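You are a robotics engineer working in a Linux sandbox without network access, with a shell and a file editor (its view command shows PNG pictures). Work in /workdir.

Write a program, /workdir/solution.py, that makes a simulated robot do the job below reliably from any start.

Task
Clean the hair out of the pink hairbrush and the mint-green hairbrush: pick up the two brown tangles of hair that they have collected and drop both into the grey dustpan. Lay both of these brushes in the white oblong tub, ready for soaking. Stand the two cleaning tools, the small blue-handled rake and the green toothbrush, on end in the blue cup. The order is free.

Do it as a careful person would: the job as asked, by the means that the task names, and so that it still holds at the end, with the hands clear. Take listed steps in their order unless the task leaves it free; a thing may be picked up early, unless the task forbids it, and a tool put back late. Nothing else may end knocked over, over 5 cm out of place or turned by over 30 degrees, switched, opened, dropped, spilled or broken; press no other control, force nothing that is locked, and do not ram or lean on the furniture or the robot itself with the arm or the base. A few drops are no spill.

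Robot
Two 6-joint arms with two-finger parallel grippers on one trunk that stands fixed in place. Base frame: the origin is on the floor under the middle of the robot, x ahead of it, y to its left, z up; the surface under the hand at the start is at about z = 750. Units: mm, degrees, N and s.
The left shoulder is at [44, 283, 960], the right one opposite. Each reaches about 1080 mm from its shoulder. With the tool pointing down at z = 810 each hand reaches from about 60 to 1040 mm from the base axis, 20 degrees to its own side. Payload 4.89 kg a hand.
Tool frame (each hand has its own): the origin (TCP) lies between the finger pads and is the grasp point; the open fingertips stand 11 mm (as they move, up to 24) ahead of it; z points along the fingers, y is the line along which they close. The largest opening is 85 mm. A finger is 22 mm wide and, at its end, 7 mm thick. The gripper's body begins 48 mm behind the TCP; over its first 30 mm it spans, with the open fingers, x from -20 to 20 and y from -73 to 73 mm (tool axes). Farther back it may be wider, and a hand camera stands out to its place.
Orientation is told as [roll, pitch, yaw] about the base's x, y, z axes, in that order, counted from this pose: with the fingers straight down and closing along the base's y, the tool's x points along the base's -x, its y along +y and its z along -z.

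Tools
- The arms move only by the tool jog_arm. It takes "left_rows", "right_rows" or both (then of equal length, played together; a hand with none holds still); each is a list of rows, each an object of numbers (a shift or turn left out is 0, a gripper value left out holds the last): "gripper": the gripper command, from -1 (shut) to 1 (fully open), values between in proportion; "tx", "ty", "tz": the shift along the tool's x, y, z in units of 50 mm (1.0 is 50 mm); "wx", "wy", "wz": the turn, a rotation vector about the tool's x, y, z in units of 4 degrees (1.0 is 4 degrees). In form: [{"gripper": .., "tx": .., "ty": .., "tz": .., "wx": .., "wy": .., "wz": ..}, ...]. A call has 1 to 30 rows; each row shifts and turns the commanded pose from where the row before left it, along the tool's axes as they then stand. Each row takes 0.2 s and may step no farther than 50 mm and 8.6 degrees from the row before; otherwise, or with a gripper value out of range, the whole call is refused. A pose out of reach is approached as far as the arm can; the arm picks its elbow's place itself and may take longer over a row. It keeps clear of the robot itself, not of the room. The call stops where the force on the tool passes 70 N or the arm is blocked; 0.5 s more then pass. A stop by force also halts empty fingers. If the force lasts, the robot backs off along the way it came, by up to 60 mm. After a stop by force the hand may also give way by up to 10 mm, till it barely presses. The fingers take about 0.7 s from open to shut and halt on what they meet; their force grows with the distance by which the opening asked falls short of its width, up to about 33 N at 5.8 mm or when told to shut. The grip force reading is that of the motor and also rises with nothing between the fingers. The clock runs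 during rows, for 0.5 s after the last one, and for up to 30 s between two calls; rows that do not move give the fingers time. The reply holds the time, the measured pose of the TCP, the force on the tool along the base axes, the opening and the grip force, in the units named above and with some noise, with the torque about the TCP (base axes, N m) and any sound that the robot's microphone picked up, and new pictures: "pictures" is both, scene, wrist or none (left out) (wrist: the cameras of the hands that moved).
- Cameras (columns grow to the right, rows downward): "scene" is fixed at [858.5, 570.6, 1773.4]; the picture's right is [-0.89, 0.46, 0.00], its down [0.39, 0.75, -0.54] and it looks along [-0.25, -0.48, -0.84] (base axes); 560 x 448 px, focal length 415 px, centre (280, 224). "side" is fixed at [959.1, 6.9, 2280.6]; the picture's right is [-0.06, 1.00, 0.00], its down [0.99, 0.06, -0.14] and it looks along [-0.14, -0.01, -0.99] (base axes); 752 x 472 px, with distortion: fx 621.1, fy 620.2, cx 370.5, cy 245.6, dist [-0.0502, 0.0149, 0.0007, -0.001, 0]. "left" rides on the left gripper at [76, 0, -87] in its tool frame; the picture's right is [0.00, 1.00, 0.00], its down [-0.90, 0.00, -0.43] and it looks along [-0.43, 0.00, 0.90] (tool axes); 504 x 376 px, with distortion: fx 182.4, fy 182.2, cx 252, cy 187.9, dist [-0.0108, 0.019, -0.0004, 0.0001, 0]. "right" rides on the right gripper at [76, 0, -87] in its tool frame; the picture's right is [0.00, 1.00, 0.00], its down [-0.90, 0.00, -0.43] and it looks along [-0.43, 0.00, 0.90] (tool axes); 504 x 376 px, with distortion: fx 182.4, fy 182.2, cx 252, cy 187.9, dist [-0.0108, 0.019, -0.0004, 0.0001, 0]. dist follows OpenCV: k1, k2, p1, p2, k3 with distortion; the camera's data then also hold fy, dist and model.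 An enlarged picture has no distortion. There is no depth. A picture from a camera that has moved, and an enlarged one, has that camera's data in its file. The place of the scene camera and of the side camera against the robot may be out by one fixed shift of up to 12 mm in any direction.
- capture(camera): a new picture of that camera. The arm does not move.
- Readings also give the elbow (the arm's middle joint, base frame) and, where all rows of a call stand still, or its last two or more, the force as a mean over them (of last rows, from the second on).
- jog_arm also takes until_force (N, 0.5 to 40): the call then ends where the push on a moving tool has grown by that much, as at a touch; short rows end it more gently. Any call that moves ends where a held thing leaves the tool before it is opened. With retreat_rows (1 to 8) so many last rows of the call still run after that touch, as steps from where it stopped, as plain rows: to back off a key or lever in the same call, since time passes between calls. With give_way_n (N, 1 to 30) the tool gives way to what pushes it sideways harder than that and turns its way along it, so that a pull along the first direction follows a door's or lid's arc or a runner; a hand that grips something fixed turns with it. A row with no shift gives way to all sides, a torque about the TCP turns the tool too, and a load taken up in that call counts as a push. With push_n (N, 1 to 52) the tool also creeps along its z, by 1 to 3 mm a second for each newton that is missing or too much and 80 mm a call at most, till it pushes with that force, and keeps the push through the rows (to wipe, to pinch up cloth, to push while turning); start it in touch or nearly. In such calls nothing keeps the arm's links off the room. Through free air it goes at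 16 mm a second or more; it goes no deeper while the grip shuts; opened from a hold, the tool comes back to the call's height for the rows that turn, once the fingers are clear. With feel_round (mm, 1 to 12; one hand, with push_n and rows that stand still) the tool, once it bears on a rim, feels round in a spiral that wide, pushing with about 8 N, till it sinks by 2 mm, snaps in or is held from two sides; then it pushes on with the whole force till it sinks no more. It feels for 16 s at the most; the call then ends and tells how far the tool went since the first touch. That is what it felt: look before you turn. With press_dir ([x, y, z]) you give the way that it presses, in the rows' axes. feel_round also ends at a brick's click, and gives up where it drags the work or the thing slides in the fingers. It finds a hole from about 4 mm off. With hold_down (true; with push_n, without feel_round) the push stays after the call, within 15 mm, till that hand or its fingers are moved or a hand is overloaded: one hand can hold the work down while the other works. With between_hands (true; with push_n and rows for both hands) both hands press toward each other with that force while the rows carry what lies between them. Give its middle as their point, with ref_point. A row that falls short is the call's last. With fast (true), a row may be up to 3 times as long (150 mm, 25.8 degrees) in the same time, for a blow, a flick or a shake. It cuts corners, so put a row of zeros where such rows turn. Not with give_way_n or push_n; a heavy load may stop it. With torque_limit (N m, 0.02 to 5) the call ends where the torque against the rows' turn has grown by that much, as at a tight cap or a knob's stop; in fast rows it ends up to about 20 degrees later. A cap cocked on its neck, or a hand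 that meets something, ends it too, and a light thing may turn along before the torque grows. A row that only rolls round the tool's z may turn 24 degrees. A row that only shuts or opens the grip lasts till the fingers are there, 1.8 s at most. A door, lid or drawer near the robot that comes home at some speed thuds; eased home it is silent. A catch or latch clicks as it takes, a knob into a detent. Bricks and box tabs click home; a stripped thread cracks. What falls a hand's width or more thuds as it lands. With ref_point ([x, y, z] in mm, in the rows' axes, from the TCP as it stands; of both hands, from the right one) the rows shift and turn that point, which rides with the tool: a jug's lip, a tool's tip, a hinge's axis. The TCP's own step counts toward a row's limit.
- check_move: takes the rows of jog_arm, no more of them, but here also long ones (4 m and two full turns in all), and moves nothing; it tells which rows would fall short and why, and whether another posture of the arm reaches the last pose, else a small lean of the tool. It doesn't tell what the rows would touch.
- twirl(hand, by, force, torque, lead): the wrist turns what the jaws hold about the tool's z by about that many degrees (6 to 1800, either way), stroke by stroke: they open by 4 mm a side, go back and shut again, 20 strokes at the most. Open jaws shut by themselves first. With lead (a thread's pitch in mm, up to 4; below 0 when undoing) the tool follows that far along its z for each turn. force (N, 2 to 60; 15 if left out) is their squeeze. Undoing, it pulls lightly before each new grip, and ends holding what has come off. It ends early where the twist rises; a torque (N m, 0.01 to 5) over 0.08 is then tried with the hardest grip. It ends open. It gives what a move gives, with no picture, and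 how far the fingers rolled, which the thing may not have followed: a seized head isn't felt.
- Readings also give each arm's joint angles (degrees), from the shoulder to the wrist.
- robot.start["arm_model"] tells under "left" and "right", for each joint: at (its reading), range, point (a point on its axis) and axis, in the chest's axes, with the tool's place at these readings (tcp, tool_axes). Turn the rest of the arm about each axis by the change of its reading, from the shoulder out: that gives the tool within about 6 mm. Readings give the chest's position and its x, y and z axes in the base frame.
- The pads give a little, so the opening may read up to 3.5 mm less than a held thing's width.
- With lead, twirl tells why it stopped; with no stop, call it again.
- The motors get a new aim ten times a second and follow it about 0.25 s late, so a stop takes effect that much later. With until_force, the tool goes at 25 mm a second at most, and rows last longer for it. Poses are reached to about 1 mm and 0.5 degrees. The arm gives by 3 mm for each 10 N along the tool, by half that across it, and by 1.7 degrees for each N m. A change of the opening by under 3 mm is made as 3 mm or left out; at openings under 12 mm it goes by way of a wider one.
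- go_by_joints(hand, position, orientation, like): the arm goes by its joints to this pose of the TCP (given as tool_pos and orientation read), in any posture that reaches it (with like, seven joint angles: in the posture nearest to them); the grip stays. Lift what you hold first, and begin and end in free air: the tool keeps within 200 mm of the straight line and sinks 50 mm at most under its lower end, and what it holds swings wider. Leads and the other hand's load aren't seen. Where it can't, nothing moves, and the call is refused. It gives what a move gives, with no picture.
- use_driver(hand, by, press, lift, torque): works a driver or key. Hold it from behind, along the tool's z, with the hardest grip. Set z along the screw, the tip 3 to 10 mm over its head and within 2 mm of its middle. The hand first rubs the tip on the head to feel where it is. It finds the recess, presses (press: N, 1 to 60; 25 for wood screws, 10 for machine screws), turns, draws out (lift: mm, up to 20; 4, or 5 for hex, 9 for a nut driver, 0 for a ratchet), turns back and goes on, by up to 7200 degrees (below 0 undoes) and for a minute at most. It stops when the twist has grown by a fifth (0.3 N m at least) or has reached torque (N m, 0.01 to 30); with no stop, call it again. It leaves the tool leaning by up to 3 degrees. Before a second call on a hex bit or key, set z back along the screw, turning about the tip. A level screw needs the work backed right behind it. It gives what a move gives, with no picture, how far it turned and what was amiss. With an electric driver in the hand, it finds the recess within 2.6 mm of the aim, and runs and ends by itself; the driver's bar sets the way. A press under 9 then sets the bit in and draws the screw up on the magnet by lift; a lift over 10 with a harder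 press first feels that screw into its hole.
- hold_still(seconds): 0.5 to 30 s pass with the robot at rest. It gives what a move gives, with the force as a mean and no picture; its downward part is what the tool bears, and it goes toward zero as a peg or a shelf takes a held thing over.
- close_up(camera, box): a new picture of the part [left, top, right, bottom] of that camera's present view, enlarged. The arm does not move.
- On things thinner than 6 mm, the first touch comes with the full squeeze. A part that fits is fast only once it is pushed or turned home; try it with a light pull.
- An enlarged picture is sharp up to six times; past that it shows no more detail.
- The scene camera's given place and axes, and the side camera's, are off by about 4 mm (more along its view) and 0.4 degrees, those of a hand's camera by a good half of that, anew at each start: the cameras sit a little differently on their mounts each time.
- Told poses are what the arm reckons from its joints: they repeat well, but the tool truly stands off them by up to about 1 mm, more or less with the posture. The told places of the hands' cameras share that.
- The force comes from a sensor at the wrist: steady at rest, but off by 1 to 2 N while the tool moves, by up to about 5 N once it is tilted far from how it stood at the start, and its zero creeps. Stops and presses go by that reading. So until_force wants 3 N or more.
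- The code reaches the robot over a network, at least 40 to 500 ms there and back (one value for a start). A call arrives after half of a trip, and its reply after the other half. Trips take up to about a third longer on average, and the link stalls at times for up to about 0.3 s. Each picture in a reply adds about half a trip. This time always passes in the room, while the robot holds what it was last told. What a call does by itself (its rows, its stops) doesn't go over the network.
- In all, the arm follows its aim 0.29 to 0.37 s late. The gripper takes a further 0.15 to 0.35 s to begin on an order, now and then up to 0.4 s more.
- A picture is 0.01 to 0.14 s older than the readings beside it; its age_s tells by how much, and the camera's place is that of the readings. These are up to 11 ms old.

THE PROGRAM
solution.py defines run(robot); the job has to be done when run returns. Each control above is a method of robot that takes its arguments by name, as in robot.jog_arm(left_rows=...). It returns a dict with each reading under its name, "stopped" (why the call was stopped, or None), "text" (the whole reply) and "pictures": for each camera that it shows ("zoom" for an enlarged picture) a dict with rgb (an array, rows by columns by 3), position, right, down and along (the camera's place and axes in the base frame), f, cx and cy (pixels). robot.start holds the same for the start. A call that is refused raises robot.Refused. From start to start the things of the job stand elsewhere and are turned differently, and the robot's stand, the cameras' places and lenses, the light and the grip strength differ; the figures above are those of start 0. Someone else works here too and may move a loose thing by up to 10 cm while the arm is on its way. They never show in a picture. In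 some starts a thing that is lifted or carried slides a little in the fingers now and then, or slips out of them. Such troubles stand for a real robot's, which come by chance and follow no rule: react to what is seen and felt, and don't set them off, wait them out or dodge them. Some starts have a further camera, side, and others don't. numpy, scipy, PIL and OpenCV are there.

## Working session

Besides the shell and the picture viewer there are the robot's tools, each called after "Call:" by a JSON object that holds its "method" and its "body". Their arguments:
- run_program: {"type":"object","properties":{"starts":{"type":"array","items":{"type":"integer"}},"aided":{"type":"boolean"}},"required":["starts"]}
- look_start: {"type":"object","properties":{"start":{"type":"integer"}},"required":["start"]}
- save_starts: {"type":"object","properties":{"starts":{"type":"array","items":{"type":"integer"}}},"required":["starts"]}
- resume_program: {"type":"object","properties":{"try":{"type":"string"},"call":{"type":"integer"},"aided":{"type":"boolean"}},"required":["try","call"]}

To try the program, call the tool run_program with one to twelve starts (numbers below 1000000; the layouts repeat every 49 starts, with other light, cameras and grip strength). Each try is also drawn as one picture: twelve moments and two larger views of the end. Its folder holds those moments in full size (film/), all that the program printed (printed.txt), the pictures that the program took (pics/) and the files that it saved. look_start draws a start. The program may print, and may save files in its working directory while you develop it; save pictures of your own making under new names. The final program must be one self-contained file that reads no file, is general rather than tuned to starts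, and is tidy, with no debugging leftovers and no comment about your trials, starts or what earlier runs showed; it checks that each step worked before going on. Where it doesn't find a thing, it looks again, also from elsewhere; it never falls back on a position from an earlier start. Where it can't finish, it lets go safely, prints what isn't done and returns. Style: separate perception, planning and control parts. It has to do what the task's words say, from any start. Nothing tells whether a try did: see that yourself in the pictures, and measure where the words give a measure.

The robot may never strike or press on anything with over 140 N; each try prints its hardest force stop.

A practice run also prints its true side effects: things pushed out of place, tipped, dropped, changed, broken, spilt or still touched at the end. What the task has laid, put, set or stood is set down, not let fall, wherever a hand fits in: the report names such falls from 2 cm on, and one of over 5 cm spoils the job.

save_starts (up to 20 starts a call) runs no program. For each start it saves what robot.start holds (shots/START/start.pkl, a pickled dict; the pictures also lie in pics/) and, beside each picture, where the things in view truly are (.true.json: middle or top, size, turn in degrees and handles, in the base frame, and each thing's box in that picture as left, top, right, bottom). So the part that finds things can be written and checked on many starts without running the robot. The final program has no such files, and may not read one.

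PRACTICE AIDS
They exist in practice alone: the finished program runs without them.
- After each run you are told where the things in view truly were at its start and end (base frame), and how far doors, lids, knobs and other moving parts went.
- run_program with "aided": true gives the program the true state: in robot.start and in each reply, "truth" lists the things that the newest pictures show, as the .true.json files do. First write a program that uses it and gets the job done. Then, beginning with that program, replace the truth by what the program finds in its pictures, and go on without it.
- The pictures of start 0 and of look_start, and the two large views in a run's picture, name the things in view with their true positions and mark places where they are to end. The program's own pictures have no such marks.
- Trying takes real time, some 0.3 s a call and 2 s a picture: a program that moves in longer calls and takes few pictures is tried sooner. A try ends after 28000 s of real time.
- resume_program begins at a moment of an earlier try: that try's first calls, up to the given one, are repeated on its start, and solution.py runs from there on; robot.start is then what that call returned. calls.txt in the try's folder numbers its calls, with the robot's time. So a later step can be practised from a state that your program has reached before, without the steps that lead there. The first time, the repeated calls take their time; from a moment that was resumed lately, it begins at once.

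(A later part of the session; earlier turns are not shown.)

```bash
cd /workdir; cat src/a_head.py src/b_perception.py
```

```text
"""Clean two hairbrushes, lay them in the tub and stand the cleaning tools in the cup.

Perception fits shape-and-colour models to the pictures of the hand cameras.
Planning chooses grasps, releases and paths with a kinematic and collision model.
Control carries the plans out, looks again before every touch and checks every step.
Lengths are in mm and angles in degrees; poses are 4 x 4 matrices in the base frame.
"""

import copy
import functools
import itertools
from collections import Counter, namedtuple

import cv2
import numpy as np
from scipy.spatial.transform import Rotation, Slerp

# =============================================================================
# The things of the job, and geometry
# =============================================================================

TABLE = 750.0
HANDS = ("left", "right")
PINK, MINT = "pink hairbrush", "mint hairbrush"
RAKE, TOOTHBRUSH = "rake", "toothbrush"
TUB, DUSTPAN, CUP = "tub", "dustpan", "cup"
TANGLE, TANGLES = "hair tangle", 2
BRUSHES = (MINT, PINK)
TOOLS = (RAKE, TOOTHBRUSH)
RODS = BRUSHES + TOOLS
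VESSELS = (TUB, DUSTPAN, CUP)

# The counter is a dark top before a longer white one; its frame is where the dark one's right end meets the seam.
COUNTER_FRONT, COUNTER_BACK, COUNTER_RIGHT, COUNTER_LEFT = -328.0, 395.0, -215.0, 940.0
TUB_FLOOR, TUB_HEIGHT = 3.0, 74.0
PAN_FLOOR = 3.0
CUP_FLOOR, CUP_HEIGHT = 7.0, 100.0
BRISTLE_HEIGHT = 29.0
OPEN = 85.0
UP = np.array([0.0, 0.0, 1.0])

# A thing's own frame has its origin on the table under its middle, and x along it:
# toward a brush's head, the dustpan's lip, and the end that a tool is to stand on.
# A rod's axis is `height` up; its grips are (x, width) pairs, best first, and one serves to stand it up.
# Its tops are (x, height) pairs: places where a fingertip can press on it.
Rod = namedtuple("Rod", "half_length height grips standing_grip tops")
BRUSH = Rod(112, 6, ((-10, 22), (-35, 25), (-75, 34)), None, ((-50, 13), (-80, 13), (-20, 13), (60, 27), (85, 27)))
ROD = {PINK: BRUSH, MINT: BRUSH,
       RAKE: Rod(61, 6, ((-15, 18), (-47, 18), (6, 18)), (-47, 18), ((-15, 12), (-45, 12), (10, 12), (38, 9))),
       TOOTHBRUSH: Rod(95, 4, ((18, 13), (-9, 10), (55, 14)), (-9, 10), ((15, 9), (45, 9), (75, 9), (-45, 6)))}

# Each thing as boxes in its own frame: (x from, x to, y from, y to, top). The cup's is an eighth of its wall.
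BRUSH_BOXES = [(-112, -40, -17, 17, 14), (-40, 10, -12, 12, 14), (10, 112, -24, 24, BRISTLE_HEIGHT)]
BOXES = {
    PINK: BRUSH_BOXES, MINT: BRUSH_BOXES,
    RAKE: [(-61, 19, -9, 9, 12), (19, 61, -19, 19, 14)],
    TOOTHBRUSH: [(-95, -60, -7, 7, 17), (-60, 95, -7, 7, 11)],
    CUP: [(31, 37, -15, 15, CUP_HEIGHT)],
    TUB: [(-135, 135, 70, 76, TUB_HEIGHT), (-135, 135, -76, -70, TUB_HEIGHT),
          (129, 135, -76, 76, TUB_HEIGHT), (-135, -129, -76, 76, TUB_HEIGHT),
          (-130, 130, 65, 72, 35), (-130, 130, -72, -65, 35), (124, 130, -72, 72, 35), (-130, -124, -72, 72, 35)],
    DUSTPAN: [(-171, -40, -13, 13, 64), (-43, -26, -123, 123, 55), (-43, 60, 117, 123, 55),
              (-43, 60, -123, -117, 55), (60, 150, 117, 123, 36), (60, 150, -123, -117, 36)],
}


def shift(*offset):
    """The translation by a vector, or by three numbers."""
    pose = np.eye(4)
    pose[:3, 3] = np.ravel(offset)
    return pose


def turn(axis, degrees):
    """Rotations about x, y or z; `degrees` may be an array."""
    angle = np.radians(degrees)
    i, j = {"x": (1, 2), "y": (2, 0), "z": (0, 1)}[axis]
    pose = np.zeros(np.shape(angle) + (4, 4)) + np.eye(4)
    pose[..., i, i] = pose[..., j, j] = np.cos(angle)
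    pose[..., j, i] = np.sin(angle)
    pose[..., i, j] = -np.sin(angle)
    return pose


DOWN = turn("y", 180)


def flat(x, y, yaw=0.0, z=TABLE):
    """The pose of a thing that rests level at this place."""
    pose = turn("z", np.broadcast_arrays(yaw, x, y, z)[0])
    pose[..., 0, 3], pose[..., 1, 3], pose[..., 2, 3] = x, y, z
    return pose


def moved(pose, offset):
    result = np.array(pose)
    result[..., :3, 3] += offset
    return result


def carry(pose, points):
    """Points (n x 3) of a pose's own frame, in the outer frame."""
    return np.asarray(points, float) @ np.swapaxes(pose[..., :3, :3], -1, -2) + pose[..., None, :3, 3]


def spot(pose, *point):
    return carry(pose, np.reshape(point, (1, 3)))[..., 0, :]


def inverse(pose):
    return np.linalg.inv(pose)


def yaw_of(pose):
    return np.degrees(np.arctan2(pose[..., 1, 0], pose[..., 0, 0]))


def gap(a, b):
    return np.linalg.norm(a[..., :3, 3] - b[..., :3, 3], axis=-1)


def twist(a, b):
    """The angle between the orientations of two poses."""
    trace = np.sum(a[..., :3, :3] * b[..., :3, :3], axis=(-1, -2))
    return np.degrees(np.arccos(np.clip((trace - 1) / 2, -1, 1)))


def unit(vector):
    return vector / (np.linalg.norm(vector, axis=-1, keepdims=True) + 1e-9)


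def ramp(value, zero, one):
    return np.clip((value - zero) / (one - zero), 0, 1)


def lattice(*axes):
    return np.array(list(itertools.product(*axes)), float)


def rod_ends(name):
    return lattice((-ROD[name].half_length, ROD[name].half_length), [0], [0])


def fingertip(opening):
    """How far the fingertips stand ahead of the TCP at this opening."""
    return np.sqrt(57.5 ** 2 - (opening / 2 - 5.7) ** 2) - 33.0


def gripper_spheres(opening):
    """Spheres (x, y, z, radius), in the tool frame, that fill the fingers and the palm."""
    inner, tip = opening / 2, fingertip(opening)
    finger = [(x, inner + 4, tip - back, 4) for x in (-7, 0, 7) for back in (4, 12, 20)]
    finger += [(x, inner + 7, tip - 28, 7) for x in (-5, 5)]
    finger += [(x, inner + out, tip - back, 8) for x in (-10, 10) for out, back in ((9, 43), (17, 45))]
    knuckle = np.array([inner + 25, tip - 52])
    crank = np.array([56 + 0.09 * opening, -64 - 0.27 * opening])
    finger += [(x, *at, 9) for x in (-8, 8) for at in np.linspace(knuckle, crank, 5)]
    finger += [(x, *at, 9) for x in (-11, 11) for at in np.linspace([inner + 8, tip - 45], [13, -77], 5)[1:]]
    finger += [(0, 42, -78, 16)]
    finger = np.array(finger)
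    return np.vstack([finger, finger * [1, -1, 1, 1], [(0, -18, -88, 28), (0, 18, -88, 28)]])


# =============================================================================
# Perception
# =============================================================================

class View:
    """One picture, as per-pixel evidence of colours and edges, with its camera's geometry."""

    def __init__(self, picture, tool=None, opening=None):
        self.position = np.array(picture["position"], float)
        self.axes = np.array([picture["right"], picture["down"], picture["along"]], float)
        self.focal = np.array([picture["f"], picture.get("fy", picture["f"])], float)
        self.centre = np.array([picture["cx"], picture["cy"]], float) - 0.5
        self.distortion = np.array(picture.get("dist", np.zeros(5)), float)
        rgb = np.asarray(picture["rgb"], np.float32)
        self.rays = self._rays(*rgb.shape[:2])
        seen = self._clear_of_fingers(rgb.shape[:2], tool, opening)
        evidence = {**self._colours(rgb, seen > 0), **self._edges(rgb), "seen": seen}
        self.maps = {name: (value * seen).astype(np.float32) for name, value in evidence.items()}

    def _rays(self, rows, columns):
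        pixels = np.dstack(np.meshgrid(np.arange(columns), np.arange(rows)))
        bent = (pixels - self.centre) / self.focal
        radii = np.linspace(1e-6, 2.0, 400)
        scales = self._swell(radii ** 2)
        straight = bent / np.interp(np.linalg.norm(bent, axis=2), radii * scales, scales)[..., None]
        return (straight @ self.axes[:2] + self.axes[2]).astype(np.float32)

    def _swell(self, square):
        k1, k2, _, _, k3 = self.distortion
        return 1 + square * (k1 + square * (k2 + square * k3))

    def _clear_of_fingers(self, shape, tool, opening):
        seen = np.ones(shape, np.float32)
        if tool is not None:
            spheres = gripper_spheres(opening)
            shell = unit(lattice(*[(-1, 0, 1)] * 3))
            for centre, radius in zip(carry(tool, spheres[:, :3]), spheres[:, 3]):
                cv2.fillConvexPoly(seen, self._silhouette(centre + shell * (radius + 2.5)), 0)
        return seen

    @staticmethod
    def _colours(rgb, seen):
        """Soft colour classes from red and blue against green, with the colour cast taken out."""
        smooth = cv2.GaussianBlur(rgb, (0, 0), 1.0)
        lit = smooth[seen & (smooth[..., 1] >= np.percentile(smooth[..., 1][seen], 35))] + 1
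        level = np.log(smooth / np.median(lit / lit[:, 1:2], axis=0) + 4)
        red, blue = level[..., 0] - level[..., 1], level[..., 2] - level[..., 1]
        brightness = smooth[..., 1] / np.median(lit[:, 1])
        pale = ramp(brightness, 0.25, 0.45)
        return {
            "pink": ramp(red, 0.05, 0.12) * ramp(blue, 0.08, 0.03) * ramp(blue, -0.20, -0.12) * pale,
            "mint": ramp(red, -0.025, -0.06) * ramp(red, -0.22, -0.15) * ramp(np.abs(blue), 0.11, 0.06) * pale,
            "green": ramp(np.maximum(red, blue), -0.08, -0.28),
            "steel": ramp(red, -0.10, -0.32) * ramp(blue, 0.02, 0.08) * ramp(red + blue, 0.0, -0.06),
            "navy": ramp(blue, 0.12, 0.35) * ramp(red, 0.08, 0.02) * ramp(red + blue, -0.06, 0.02),
            "brown": (ramp(red - blue, 0.14, 0.30) * ramp(blue + 0.55 * red, 0.0, -0.05)
                      * ramp(blue + 2.5 * red, -0.05, 0.03)),
            "white": ramp(np.maximum(np.abs(red), np.abs(blue)), 0.18, 0.12) * ramp(brightness, 0.2, 0.3),
            "light": ramp(level[..., 1] - cv2.blur(level[..., 1], (81, 81)), -0.3, 0.1),
        }

    def _edges(self, rgb):
        """Edge strength times the cosine and sine of twice the edge normal's heading."""
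        grey = np.log(cv2.GaussianBlur(rgb.mean(axis=2), (0, 0), 0.7) + 25)
        down, right = np.gradient(grey)
        strength = right ** 2 + down ** 2
        strength /= strength + 0.022 ** 2
        plane = np.cross(self.rays, right[..., None] * self.axes[1] - down[..., None] * self.axes[0])
        heading = 2 * np.arctan2(plane[..., 1], plane[..., 0])
        maps = {"cos": strength * np.cos(heading), "sin": strength * np.sin(heading), "rough": strength}
        return {name: cv2.GaussianBlur(value, (0, 0), 1.0) for name, value in maps.items()}

    def without(self, name, pose):
        """This view less the part that a rod at this pose hides."""
        clear = np.ones(self.rays.shape[:2], np.float32)
        for x0, x1, y0, y1, top in BOXES[name]:
            corners = carry(pose, lattice((x0 - 3, x1 + 3), (y0 - 2, y1 + 2), (0, top)))
            cv2.fillConvexPoly(clear, self._silhouette(corners), 0)
        view = copy.copy(self)
        view.maps = {evidence: value * clear for evidence, value in self.maps.items()}
        return view

    def _silhouette(self, points):
        return cv2.convexHull(self.project(points).clip(-5000, 5000).astype(np.int32))

    def project(self, points):
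        local = (points - self.position) @ self.axes.T
        straight = (local[..., :2] / np.maximum(local[..., 2:], 1.0)).clip(-3, 3)
        bent = straight * self._swell(np.sum(straight ** 2, axis=-1, keepdims=True))
        return (bent * self.focal + self.centre).astype(np.float32)

    def sample(self, name, pixels):
        return cv2.remap(self.maps[name], pixels, None, cv2.INTER_LINEAR)

    def miss(self, rays, point):
        """By how much rays from the camera pass a point."""
        return np.linalg.norm(np.cross(unit(rays), point - self.position), axis=-1)

    def on_level(self, rays, z):
        """Where rays from the camera meet the level plane at this height."""
        return self.position + rays * (z - self.position[2]) / np.minimum(rays[..., 2:], -1e-3)


Cue = namedtuple("Cue", "evidence points weight tangents", defaults=[None])
Fit = namedtuple("Fit", "pose score")


def trace(corners, spacing):
    """Evenly spaced points along a line of (x, y, z) corners, with its direction at each."""
    corners = np.array(corners, float)
    length = np.r_[0, np.cumsum(np.linalg.norm(np.diff(corners, axis=0), axis=1))]
    stations = np.linspace(0, length[-1], max(2, int(length[-1] / spacing)) + 1)
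    ends = np.column_stack([np.interp(stations, length, column) for column in corners.T])
    return (ends[1:] + ends[:-1]) / 2, unit(np.diff(ends, axis=0))


def outline(profile, z):
    """The closed outline of a part that is given as (x, half width) pairs."""
    side = [(x, half, z) for x, half in profile]
    return side + [(x, -half, z) for x, half in reversed(profile)] + side[:1]


def ring(radius, z):
    angles = np.linspace(2 * np.pi, 0, 25)
    return np.column_stack([radius * np.cos(angles), radius * np.sin(angles), np.full(25, z)])


def edge(corners, weight, spacing=8):
    points, tangents = trace(corners, spacing)
    return [Cue("edge", points, weight, tangents)]


def edge_pair(corners, weight, spacing=8):
    return edge(corners, weight, spacing) + edge(np.multiply(corners, (1, -1, 1)), weight, spacing)


def patch(colour, corners, weight, spacing=6):
    """The colour is to be found just inside the outline, and not outside it."""
    points, tangents = trace(corners, spacing)
    outward = np.resize([1.5, 4.0], len(points))[:, None] * np.cross(UP, tangents)
    return [Cue(colour, points - outward, weight), Cue(colour, points + outward, -weight)]


def boundary(evidence, x, z, side, across=(-1, 1)):
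    """Along a rod's top, the evidence is found on this side (1 or -1) of x, and not on the other."""
    depths = np.array([0.5, 1.5, 3, 5, 7])
    return [Cue(evidence, lattice(x + sign * side * depths, across, [z]), 0.3 * sign) for sign in (1, -1)]


def brush_cues(colour):
    handle = outline([(-112, 5), (-108, 12), (-100, 16), (-85, 17.5), (-68, 17), (-50, 15), (-30, 12)], 7)
    neck = [(-30, 12, 7), (-10, 10.5, 7), (1, 10.5, 7), (8, 12, 7), (21, 17, 7)]
    head = range(48, 105, 8)
    return (patch(colour, handle, 0.4, 7) + edge(handle, 0.25, 10) + edge_pair(neck, 0.05)
            + [Cue(colour, lattice((-36, -33, 3, 6, 14), (-4, 4), [12]), 0.25),
               Cue(colour, lattice((-29, -26, -15, -4, -1), (-4, 4), [12]), -0.25),
               Cue(colour, lattice(head, (-10, 0, 10), [13]), 0.15),
               Cue(colour, np.vstack([lattice(head, (-29, 29), [13]), lattice([118], range(-9, 10, 3), [9])]), -0.15),
               Cue("rough", lattice(range(35, 110, 18), (-14, 14), [18]), 0.1)])


def toothbrush_cues():
    handle = outline([(0, 5.5), (20, 7), (45, 7.5), (71, 7)], 6)
    neck = [(0, 5.5, 4), (-52, 3.3, 3), (-64, 6.5, 3), (-92, 6.5, 3)]
    butt = [(70, 7, 5), (90, 6, 4), (95, 0, 4), (90, -6, 4), (70, -7, 5)]
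    return patch("green", handle, 0.7, 3) + edge_pair(neck, 0.15) + edge(butt, 0.1)


def rake_cues():
    tines = [edge([(22, 7 * side, 8), (52, 15 * side, 9)], 0.04) for side in (-1, -0.5, 0, 0.5, 1)]
    return sum(tines, patch("steel", outline([(-61, 9), (19, 9)], 7), 1.0, 3))
< truncated lines 335-435 >
...imb(score, steps, rounds=10):
    """The small change, with its score, that a pattern search from zero finds best."""
    pattern = lattice(*[(0, -1, 1, -2, 2) if len(steps) <= 3 else (0, -2, 2)] * len(steps)) * steps
    best = np.zeros(len(steps))
    for _ in range(rounds):
        scores = score(best + pattern)
        best = best + pattern[np.argmax(scores)]
        pattern = pattern * 0.8
    return best, scores.max()


def nudged(pose, x, y, yaw, rise=0.0, pitch=0.0):
    """A pose shifted along the base's axes, turned about the vertical and tipped lengthwise."""
    origin = pose[:3, 3]
    return flat(origin[0] + x, origin[1] + y, yaw, origin[2] + rise) @ shift(-origin) @ pose @ turn("y", pitch)


def settle(views, name, pose, least_seen, steps=(1.5, 1.5, 1.2)):
    """The pose near this one that fits best, and its score."""
    change, score = climb(lambda changes: match(views, MODELS[name], nudged(pose, *changes.T), least_seen), steps)
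    return Fit(nudged(pose, *change), score)


def best_of(fits):
    return max(fits, key=lambda fit: fit.score)


def locate(views, name, near=None, radius=140.0):
    """The best fit of a thing that rests level, anywhere or near the pose that it is thought to have."""
    if near is None:
        return best_of(settle(views, name, pose, 0.7) for pose in sweep(views, name, *WORK_AREA, [np.eye(4)]))
    poses = sweep(views, name, near[:2, 3] - radius, near[:2, 3] + radius, [np.eye(4)], count=7)
    unmoved, *others = (settle(views, name, pose, 0.45) for pose in [near] + poses)
    return best_of(others) if best_of(others).score > unmoved.score + 0.08 else unmoved


def locate_propped(views, name, point, radius=200.0):
    """The best fit, in views from several sides, of a rod that may lean on or lie across another thing."""
    pitches = np.arange(-64, 65, 8)
    rests = list(moved(turn("y", pitches), ROD[name].half_length * np.abs(np.sin(np.radians(pitches)))[:, None] * UP))
    rests += [shift(0, 0, height) @ turn("y", pitch) for height in (20, 38, 56, 74, 98) for pitch in (-8, 0, 8)]
    poses = sweep(views, name, point[:2] - radius, point[:2] + radius, rests, count=6)
    fit = best_of(settle(views, name, pose, 0.7, (2, 2, 1.5, 3, 2)) for pose in poses)
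    return settle(views, name, fit.pose, 0.7, (1, 1, 1, 2, 1.5))


def locate_counter(views):
    """The best fit of the counter's frame: first of its long edges, then of its right ends."""
    across = range(-300, 501, 40)
    cues = [Cue("light", lattice([15, 25], across, [0]), 0.5), Cue("light", lattice([-25, -35], across, [0]), -0.5)]
    for x, weight in ((0, 0.4), (COUNTER_BACK, 0.3), (COUNTER_FRONT, 0.2)):
        cues += edge([(x, -300, 0), (x, 500, 0)], weight, 25)
    poses = flat(*lattice(range(350, 950, 2), [0], range(-10, 11)).T)
    scores = match(views, cues, poses)
    ends = (edge([(COUNTER_FRONT, 0, 0), (0, 0, 0)], 1, 15)
            + edge([(20, COUNTER_RIGHT, 0), (COUNTER_BACK - 30, COUNTER_RIGHT, 0)], 1, 15)
            + [Cue("light", lattice(range(40, 300, 30), [COUNTER_RIGHT + 12 * side], [0]), side) for side in (1, -1)])
    poses = poses[np.argmax(scores)] @ flat(0, np.arange(-600, -100, 2), z=0)
    return Fit(poses[np.argmax(match(views, ends, poses))], scores.max())


def camera_error(picture, tool):
    """By how much, in tool axes, a hand's camera misplaces things, judged by its own open finger pads."""
    cues = (edge_pair([(11, 43, 5.5), (11, 43, -27), (11, 49, -27), (11, 49, 5.5)], 0.25, 3)
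            + edge_pair([(11, 49, 7.5), (11, 43, 7.5)], 0.08, 2)
            + edge_pair([(11, 43, 8.5), (-11, 43, 8.5), (-11, 43, -27)], 0.17, 3))
    view = View(picture)

    def score(errors):
        return match([view], cues, tool @ flat(*errors.T[:2], z=errors[:, 2]))

    coarse = lattice(*[np.arange(-7.5, 8, 1.5)] * 3)
    start = coarse[np.argmax(score(coarse))]
    change, best = climb(lambda changes: score(start + changes), (0.4, 0.4, 0.4))
    return start + change if best > 0.5 else np.zeros(3)


def slid_pose(view, name, tool, held):
    """The pose in the tool frame of a rod that has plainly slid or swung from where it was held, else None."""
    pivot = shift(0, 0, fingertip(20) - ROD[name].height)

    def slid(along, swing, aside, skew):
        return pivot @ turn("y", swing) @ turn("z", skew) @ inverse(pivot) @ held @ flat(along, aside, z=0)

    def score(along, swing, aside, skew):
        doubt = 0.02 * abs(along) + 0.005 * abs(swing) + 0.01 * (abs(aside) + abs(skew))
        poses = tool @ slid(along, swing, aside, skew)
        return match([view], MODELS[name] + END_CUES[name], poses, least_seen=1.0) - doubt

    sideways, _ = climb(lambda changes: score(0, 0, *changes.T), (0.4, 0.4))
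    _, unmoved = climb(lambda changes: score(*changes.T, *sideways), (0.12, 0.16))
    coarse = lattice(range(-40, 41), range(-60, 61, 2))
    start = coarse[np.argmax(score(*coarse.T, *sideways))]
    change, best = climb(lambda changes: score(*(start + changes).T, *sideways), (0.4, 0.7))
    return slid(*(start + change), *sideways) if best > max(unmoved + 0.06, 0.9) else None


def hair_rays(view):
    """The mean ray of each brown patch in a picture that has a tangle's size."""
    brown = view.maps["brown"]
    depth = (view.position[2] - TABLE - 20) / np.maximum(-view.rays[..., 2], 1e-3)
    area = brown * depth ** 2 / np.prod(view.focal) / np.linalg.norm(view.rays, axis=2)
    spread = 3.0 * view.focal[0] / (view.position[2] - TABLE)
    density = cv2.GaussianBlur(brown, (0, 0), spread)
    count, labels = cv2.connectedComponents((density > 0.25).astype(np.uint8))
    patches = (labels == label for label in range(1, count))
    return [np.average(view.rays[inside], axis=0, weights=area[inside])
            for inside in patches if 90 < area[inside].sum() < 2600 and density[inside].max() > 0.7]


def hair_at(view, point, radius):
    """Whether hair is seen that near to a point."""
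    return view.maps["brown"][view.miss(view.rays, point) < radius].sum() > 4


def standing_pose(views, name, cup):
    """The pose of a tool that leans in the cup, by where it shows in the cup's mouth; None where it doesn't."""
    rim, rod = spot(cup, 0, 0, CUP_HEIGHT), ROD[name]
    poses = (cup @ turn("z", np.arange(0, 360, 10)) @ shift(-17, 0, CUP_FLOOR) @ turn("y", 116)
             @ shift(-rod.half_length, 0, -rod.height))
    colours, least_area, stretch = {RAKE: (["steel"], 100, range(-60, 19, 4)),
                                    TOOTHBRUSH: (["green", "white"], 40, range(-94, 70, 4))}[name]
    handle = carry(poses, lattice(stretch, [0], [rod.height]))

    def in_mouth(view, rays):
        return np.linalg.norm(view.on_level(rays, rim[2]) - rim, axis=-1) < (36 if name == RAKE else 29)

    agreement = []
    for view in views:
        colour = sum(view.maps[each] for each in colours) * in_mouth(view, view.rays)
        colour[colour < 0.5] = 0
        if colour.sum() * ((rim - view.position) @ view.axes[2]) ** 2 / np.prod(view.focal) > least_area:
            rays = handle - view.position
            expected = unit(np.sum(rays * in_mouth(view, rays)[..., None], axis=1))
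            agreement.append(expected @ unit(np.tensordot(colour, view.rays, 2)))
    return poses[np.argmax(sum(agreement))] if agreement else None


Tangle = namedtuple("Tangle", "point support")
Perch = namedtuple("Perch", "height back front half_width")
PERCHES = {MINT: Perch(44, 5, 120, 32), PINK: Perch(30, 15, 120, 26),
           TUB: Perch(10, -125, 125, 65), DUSTPAN: Perch(10, -40, 172, 120)}


class Scene:
    """Where everything is believed to be."""

    LEAST_SCORE = {PINK: 0.45, MINT: 0.45, RAKE: 0.45, TOOTHBRUSH: 0.5, TUB: 0.6, DUSTPAN: 0.62, CUP: 0.7}

    def __init__(self):
        self.counter = None
        self.poses = {}
        self.standing = {}
        self.tangles = []

    def survey(self, views):
        """Find everything anew in pictures that cover the counter."""
        counter, score = locate_counter(views)
        if score > 0.4 or self.counter is None:
            self.counter = counter
        self.poses, self.tangles = {}, []
        for name in VESSELS + RODS:
            self.find(views, name)
        self.find_tangles(views)

    def find(self, views, name, near=None):
        """Update one thing from pictures; tell whether it was seen."""
        pose, score = locate(views, name, near)
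        as_expected = near is not None and gap(pose, near) < 12
        return self._accept(views, name, Fit(pose, score + 0.12 * as_expected))

    def find_anyhow(self, views, name, point):
        """Update one thing, however it lies, from views of a place from several sides."""
        fit = locate(views, name, flat(*point[:2]), radius=200)
        if name in RODS:
            propped = locate_propped(views, name, point)
            raised = carry(propped.pose, rod_ends(name))[:, 2].max() > TABLE + 10
            if raised and propped.score > fit.score + 0.05:
                fit = propped
        return self._accept(views, name, fit)

    def _accept(self, views, name, fit):
        if fit.score < self.LEAST_SCORE[name] or name in TOOLS and self._is_in_cup(views, name, fit.pose):
            return False
        self.place(name, fit.pose)
        return True

    def place(self, name, pose):
        """Believe a thing to have this pose; the tangles on it go along."""
        motion = pose @ inverse(self.poses.get(name, pose))
        self.tangles = [Tangle(spot(motion, point) if support == name else point, support)
                        for point, support in self.tangles]
        self.poses[name] = pose
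        self.standing.pop(name, None)

    def _is_in_cup(self, views, name, pose):
        """Whether a tool that seems to have this pose ends in the cup, or is only seen by way of its mouth."""
        if CUP not in self.poses:
            return False
        rim = spot(self.poses[CUP], 0, 0, CUP_HEIGHT)
        ends = carry(pose, rod_ends(name))
        if np.any((np.linalg.norm(ends[:, :2] - rim[:2], axis=1) < 27) & (ends[:, 2] < rim[2] - 20)):
            return True
        view = max(views, key=lambda each: match([each], MODELS[name], pose[None])[0])
        handle = spot(pose, MODELS[name][0].points.mean(axis=0))
        return handle[2] < TABLE + 20 and view.miss(handle - view.position, rim) < 40

    def find_standing(self, views):
        """Update which tools stand in the cup, from views into it."""
        poses = {name: standing_pose(views, name, self.poses[CUP]) for name in TOOLS if name not in self.poses}
        self.standing = {name: pose for name, pose in poses.items() if pose is not None}

    def is_seen(self, view, name, pose, strictness):
        """Whether a thing fits this pose in a view that may show only a part of it."""
        return match([view], MODELS[name], pose[None], least_seen=0.3)[0] > strictness * self.LEAST_SCORE[name]

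    def is_unmoved(self, view, name):
        pose, _ = locate([view], name, self.poses[name])
        return gap(pose, self.poses[name]) < (8 if name in RODS else 12) and self.is_seen(view, name, pose, 0.8)

    def find_tangles(self, views, near=None, radius=160.0):
        """Update the tangles, all of them or those round a point; return the ones seen."""
        def in_range(tangle):
            return near is None or np.linalg.norm(tangle.point[:2] - near[:2]) < radius

        found = [tangle for tangle in self._tangles_in(views) if in_range(tangle)]
        others = [tangle for tangle in self.tangles if not in_range(tangle)]
        self.tangles = sorted(others + found, key=lambda each: (each.support is None, abs(each.point[1])))[:TANGLES]
        return found

    def follow_tangle(self, view, tangle):
        """Replace a loose tangle by the one that is seen nearest to it, and return that; or None."""
        def distance(other):
            return np.linalg.norm(other.point - tangle.point)

        seen = [each for each in self._tangles_in([view]) if not self.within(DUSTPAN, [each.point])]
        nearest = min((each for each in seen if distance(each) < 160), key=distance, default=None)
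        if nearest:
            self.tangles = [nearest if each is tangle else each for each in self.tangles]
        return nearest

    def _tangles_in(self, views):
        sightings = [(view, unit(ray)) for view in views for ray in hair_rays(view)]
        found = []
        for view, ray in sorted(sightings, key=lambda sighting: sighting[1][2]):
            tangle = self._tangle_on(view, ray, [sighting for sighting in sightings if sighting[0] is not view])
            if self.on_counter(tangle.point, -20) and all(view.miss(ray, other.point) > 35 for other in found):
                found.append(tangle)
        return found

    def _tangle_on(self, view, ray, other_sightings):
        """The tangle seen along a ray: where other sightings or beliefs put it, else on the highest thing met."""
        def doubt(tangle):
            misses = [other.miss(other_ray, tangle.point) for other, other_ray in other_sightings]
            return min([12] + (misses or [np.linalg.norm(known.point - tangle.point) for known in self.tangles]))

        def is_over(name, point):
            x, y, _ = spot(inverse(self.poses[name]), point)
            return PERCHES[name].back < x < PERCHES[name].front and abs(y) < PERCHES[name].half_width

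        known = [name for name in PERCHES if name in self.poses]
        candidates = [Tangle(view.on_level(ray, self.poses[name][2, 3] + PERCHES[name].height), name) for name in known]
        candidates = [tangle for tangle in candidates if is_over(tangle.support, tangle.point)]
        on_table = view.on_level(ray, TABLE + 6)
        if not candidates or not any(is_over(name, on_table) for name in known):
            candidates.append(Tangle(on_table, None))
        return min(candidates, key=doubt)

    def on_counter(self, points, margin):
        x, y, _ = np.moveaxis((points - self.counter[:3, 3]) @ self.counter[:3, :3], -1, 0)
        from_right = np.maximum(y, np.minimum(x, y - COUNTER_RIGHT))
        return np.min([x - COUNTER_FRONT, COUNTER_BACK - x, from_right, COUNTER_LEFT - y], axis=0) > margin

    def within(self, vessel, points):
        """Whether all the points lie over the floor of the tub or of the dustpan."""
        if vessel not in self.poses:
            return False
        middle, half = {TUB: ((0, 0), (132, 73)), DUSTPAN: ((42, 0), (84, 122))}[vessel]
        return bool(np.all(np.abs(carry(inverse(self.poses[vessel]), points)[:, :2] - middle) < half))

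    def loose_tangles(self):
        return [tangle for tangle in self.tangles if not self.within(DUSTPAN, [tangle.point])]

    def hair_on(self, name):
        return next((tangle for tangle in self.tangles if tangle.support == name), None)

    def is_home(self, name):
        if name in TOOLS:
            return name in self.standing
        return name in self.poses and self.within(TUB, carry(self.poses[name], [(-108, 0, 0), (108, 0, 0)]))
```

```bash
cd /workdir; sed -n 168,278p src/b_perception.py
```

```text
def rake_cues():
    tines = [edge([(22, 7 * side, 8), (52, 15 * side, 9)], 0.04) for side in (-1, -0.5, 0, 0.5, 1)]
    return sum(tines, patch("steel", outline([(-61, 9), (19, 9)], 7), 1.0, 3))


def tub_cues():
    rim = [(-133, 54), (-131, 63), (-122, 72), (-113, 74), (113, 74), (122, 72), (131, 63), (133, 54)]
    return edge(outline(rim, TUB_HEIGHT), 1.4, 10)


def dustpan_cues():
    wall = [(-38, 120, 52), (40, 120, 42), (165, 120, 6)]
    grip = [(-160, 11, 54), (-45, 10, 48)]
    return (edge([(128, -118, 3), (128, 118, 3)], 0.3, 14) + edge([(172, -118, 0), (172, 118, 0)], 0.2, 14)
            + edge([(-40, -118, 52), (-40, 118, 52)], 0.25, 14)
            + edge_pair(wall, 0.12, 14) + edge_pair(grip, 0.12, 14)
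            + [Cue("edge", lattice([-32], range(-100, 101, 20), [50]), 0.2, np.tile([0.0, 1.0, 0.0], (11, 1))),
               Cue("light", lattice([115], range(-90, 91, 30), [3]), 0.2),
               Cue("light", lattice([150], range(-90, 91, 30), [3]), -0.2)])


def cup_cues():
    bands = ((35.5, CUP_HEIGHT, 0.35), (32, CUP_HEIGHT, 0.2), (31, 50, 0.15), (26.5, 2, 0.3))
    return edge(ring(36, CUP_HEIGHT), 0.2) + [Cue("navy", ring(radius, z)[1:], weight) for radius, z, weight in bands]


MODELS = {PINK: brush_cues("pink"), MINT: brush_cues("mint"), TOOTHBRUSH: toothbrush_cues(), RAKE: rake_cues(),
          TUB: tub_cues(), DUSTPAN: dustpan_cues(), CUP: cup_cues()}
END_CUES = {PINK: boundary("pink", -111.5, 10, 1) + boundary("pink", -27.5, 11, -1) + boundary("pink", 3, 11, 1),
            MINT: boundary("mint", -111.5, 10, 1) + boundary("mint", -27.5, 11, -1) + boundary("mint", 3, 11, 1),
            TOOTHBRUSH: boundary("green", -0.5, 8, 1) + boundary("green", 69.5, 8, -1),
            RAKE: (boundary("steel", -59.5, 12, 1) + edge([(-61, -6, 9), (-61, 6, 9)], 0.25, 2)
                   + boundary("steel", 16.5, 12, -1) + 2 * boundary("rough", 54.5, 9, -1, range(-14, 15, 4)))}
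HEADINGS = {TUB: np.arange(0, 180, 3), DUSTPAN: np.arange(0, 360, 3), CUP: [0]}
WORK_AREA = (np.array([150.0, -600.0]), np.array([1250.0, 620.0]))


def match(views, cues, poses, least_seen=0.7):
    """How well the cues fit the pictures at each of the poses; about 1 for a clear fit."""
    found, seen = np.zeros(len(poses)), np.zeros(len(poses))
    for cue in cues:
        points = carry(poses, cue.points)
        value = looks = 0
        for view in views:
            pixels = view.project(points)
            looks = looks + view.sample("seen", pixels)
            if cue.evidence == "edge":
                normals = np.cross(points - view.position, cue.tangents @ np.swapaxes(poses[:, :3, :3], 1, 2))
                heading = 2 * np.arctan2(normals[..., 1], normals[..., 0])
                value = value + np.cos(heading) * view.sample("cos", pixels)
                value = value + np.sin(heading) * view.sample("sin", pixels)
            else:
                value = value + view.sample(cue.evidence, pixels)
        found += cue.weight * np.mean(value / np.maximum(looks, 1), axis=1)
        seen += abs(cue.weight) * np.mean(np.minimum(looks, 1), axis=1)
    return found / np.maximum(seen / sum(abs(cue.weight) for cue in cues), least_seen)


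def mosaic(views, name, low, high, z, step):
    """One kind of evidence on a level grid, averaged over the views; indexed by x, then y."""
    xs, ys = np.meshgrid(np.arange(low[0], high[0], step), np.arange(low[1], high[1], step), indexing="ij")
    points = np.dstack([xs, ys, np.full(xs.shape, z)])
    value = looks = 0
    for view in views:
        pixels = view.project(points)
        value, looks = value + view.sample(name, pixels), looks + view.sample("seen", pixels)
    return value / np.maximum(looks, 1)


def sweep(views, name, low, high, rests, count=4, step=4.0, border=55):
    """The most promising poses of a thing, resting in one of the given ways, in a rectangle of the table."""
    layers = {}

    def layer(evidence, z):
        key = evidence, 8 * round(z / 8)
        if key not in layers:
            grid = mosaic(views, evidence, low - border * step, high + border * step, TABLE + key[1], step)
            layers[key] = cv2.GaussianBlur(grid, (0, 0), 0.7)
        return layers[key]

    size = np.array(layer("seen", 0).shape) - 2 * border
    peaks = []
    for yaw, rest in itertools.product(HEADINGS.get(name, range(0, 360, 5)), rests):
        total = np.zeros(size, np.float32)
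        for cue in MODELS[name]:
            points = carry(turn("z", yaw) @ rest, cue.points)
            weights = {cue.evidence: np.ones(len(points))}
            if cue.evidence == "edge":
                heading = 2 * (np.arctan2(cue.tangents[:, 1], cue.tangents[:, 0]) + np.radians(yaw + 90))
                weights = {"cos": np.cos(heading), "sin": np.sin(heading)}
            cells = np.round(points[:, :2] / step).astype(int) + border
            for evidence, shares in weights.items():
                for (i, j), z, share in zip(cells, points[:, 2], shares * cue.weight / len(points)):
                    cv2.scaleAdd(layer(evidence, z)[i:i + size[0], j:j + size[1]], share, total, total)
        cell = np.unravel_index(np.argmax(total), total.shape)
        peaks.append((total[cell], flat(*(low + step * np.array(cell)), yaw) @ rest))
    chosen = []
    for _, pose in sorted(peaks, key=lambda peak: -peak[0]):
        if all(gap(pose, other) > 25 or twist(pose, other) > 25 for other in chosen):
            chosen.append(pose)
    return chosen[:count]


def climb(score, steps, rounds=10):
    """The small change, with its score, that a pattern search from zero finds best."""
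    pattern = lattice(*[(0, -1, 1, -2, 2) if len(steps) <= 3 else (0, -2, 2)] * len(steps)) * steps
    best = np.zeros(len(steps))
    for _ in range(rounds):
        scores = score(best + pattern)
```

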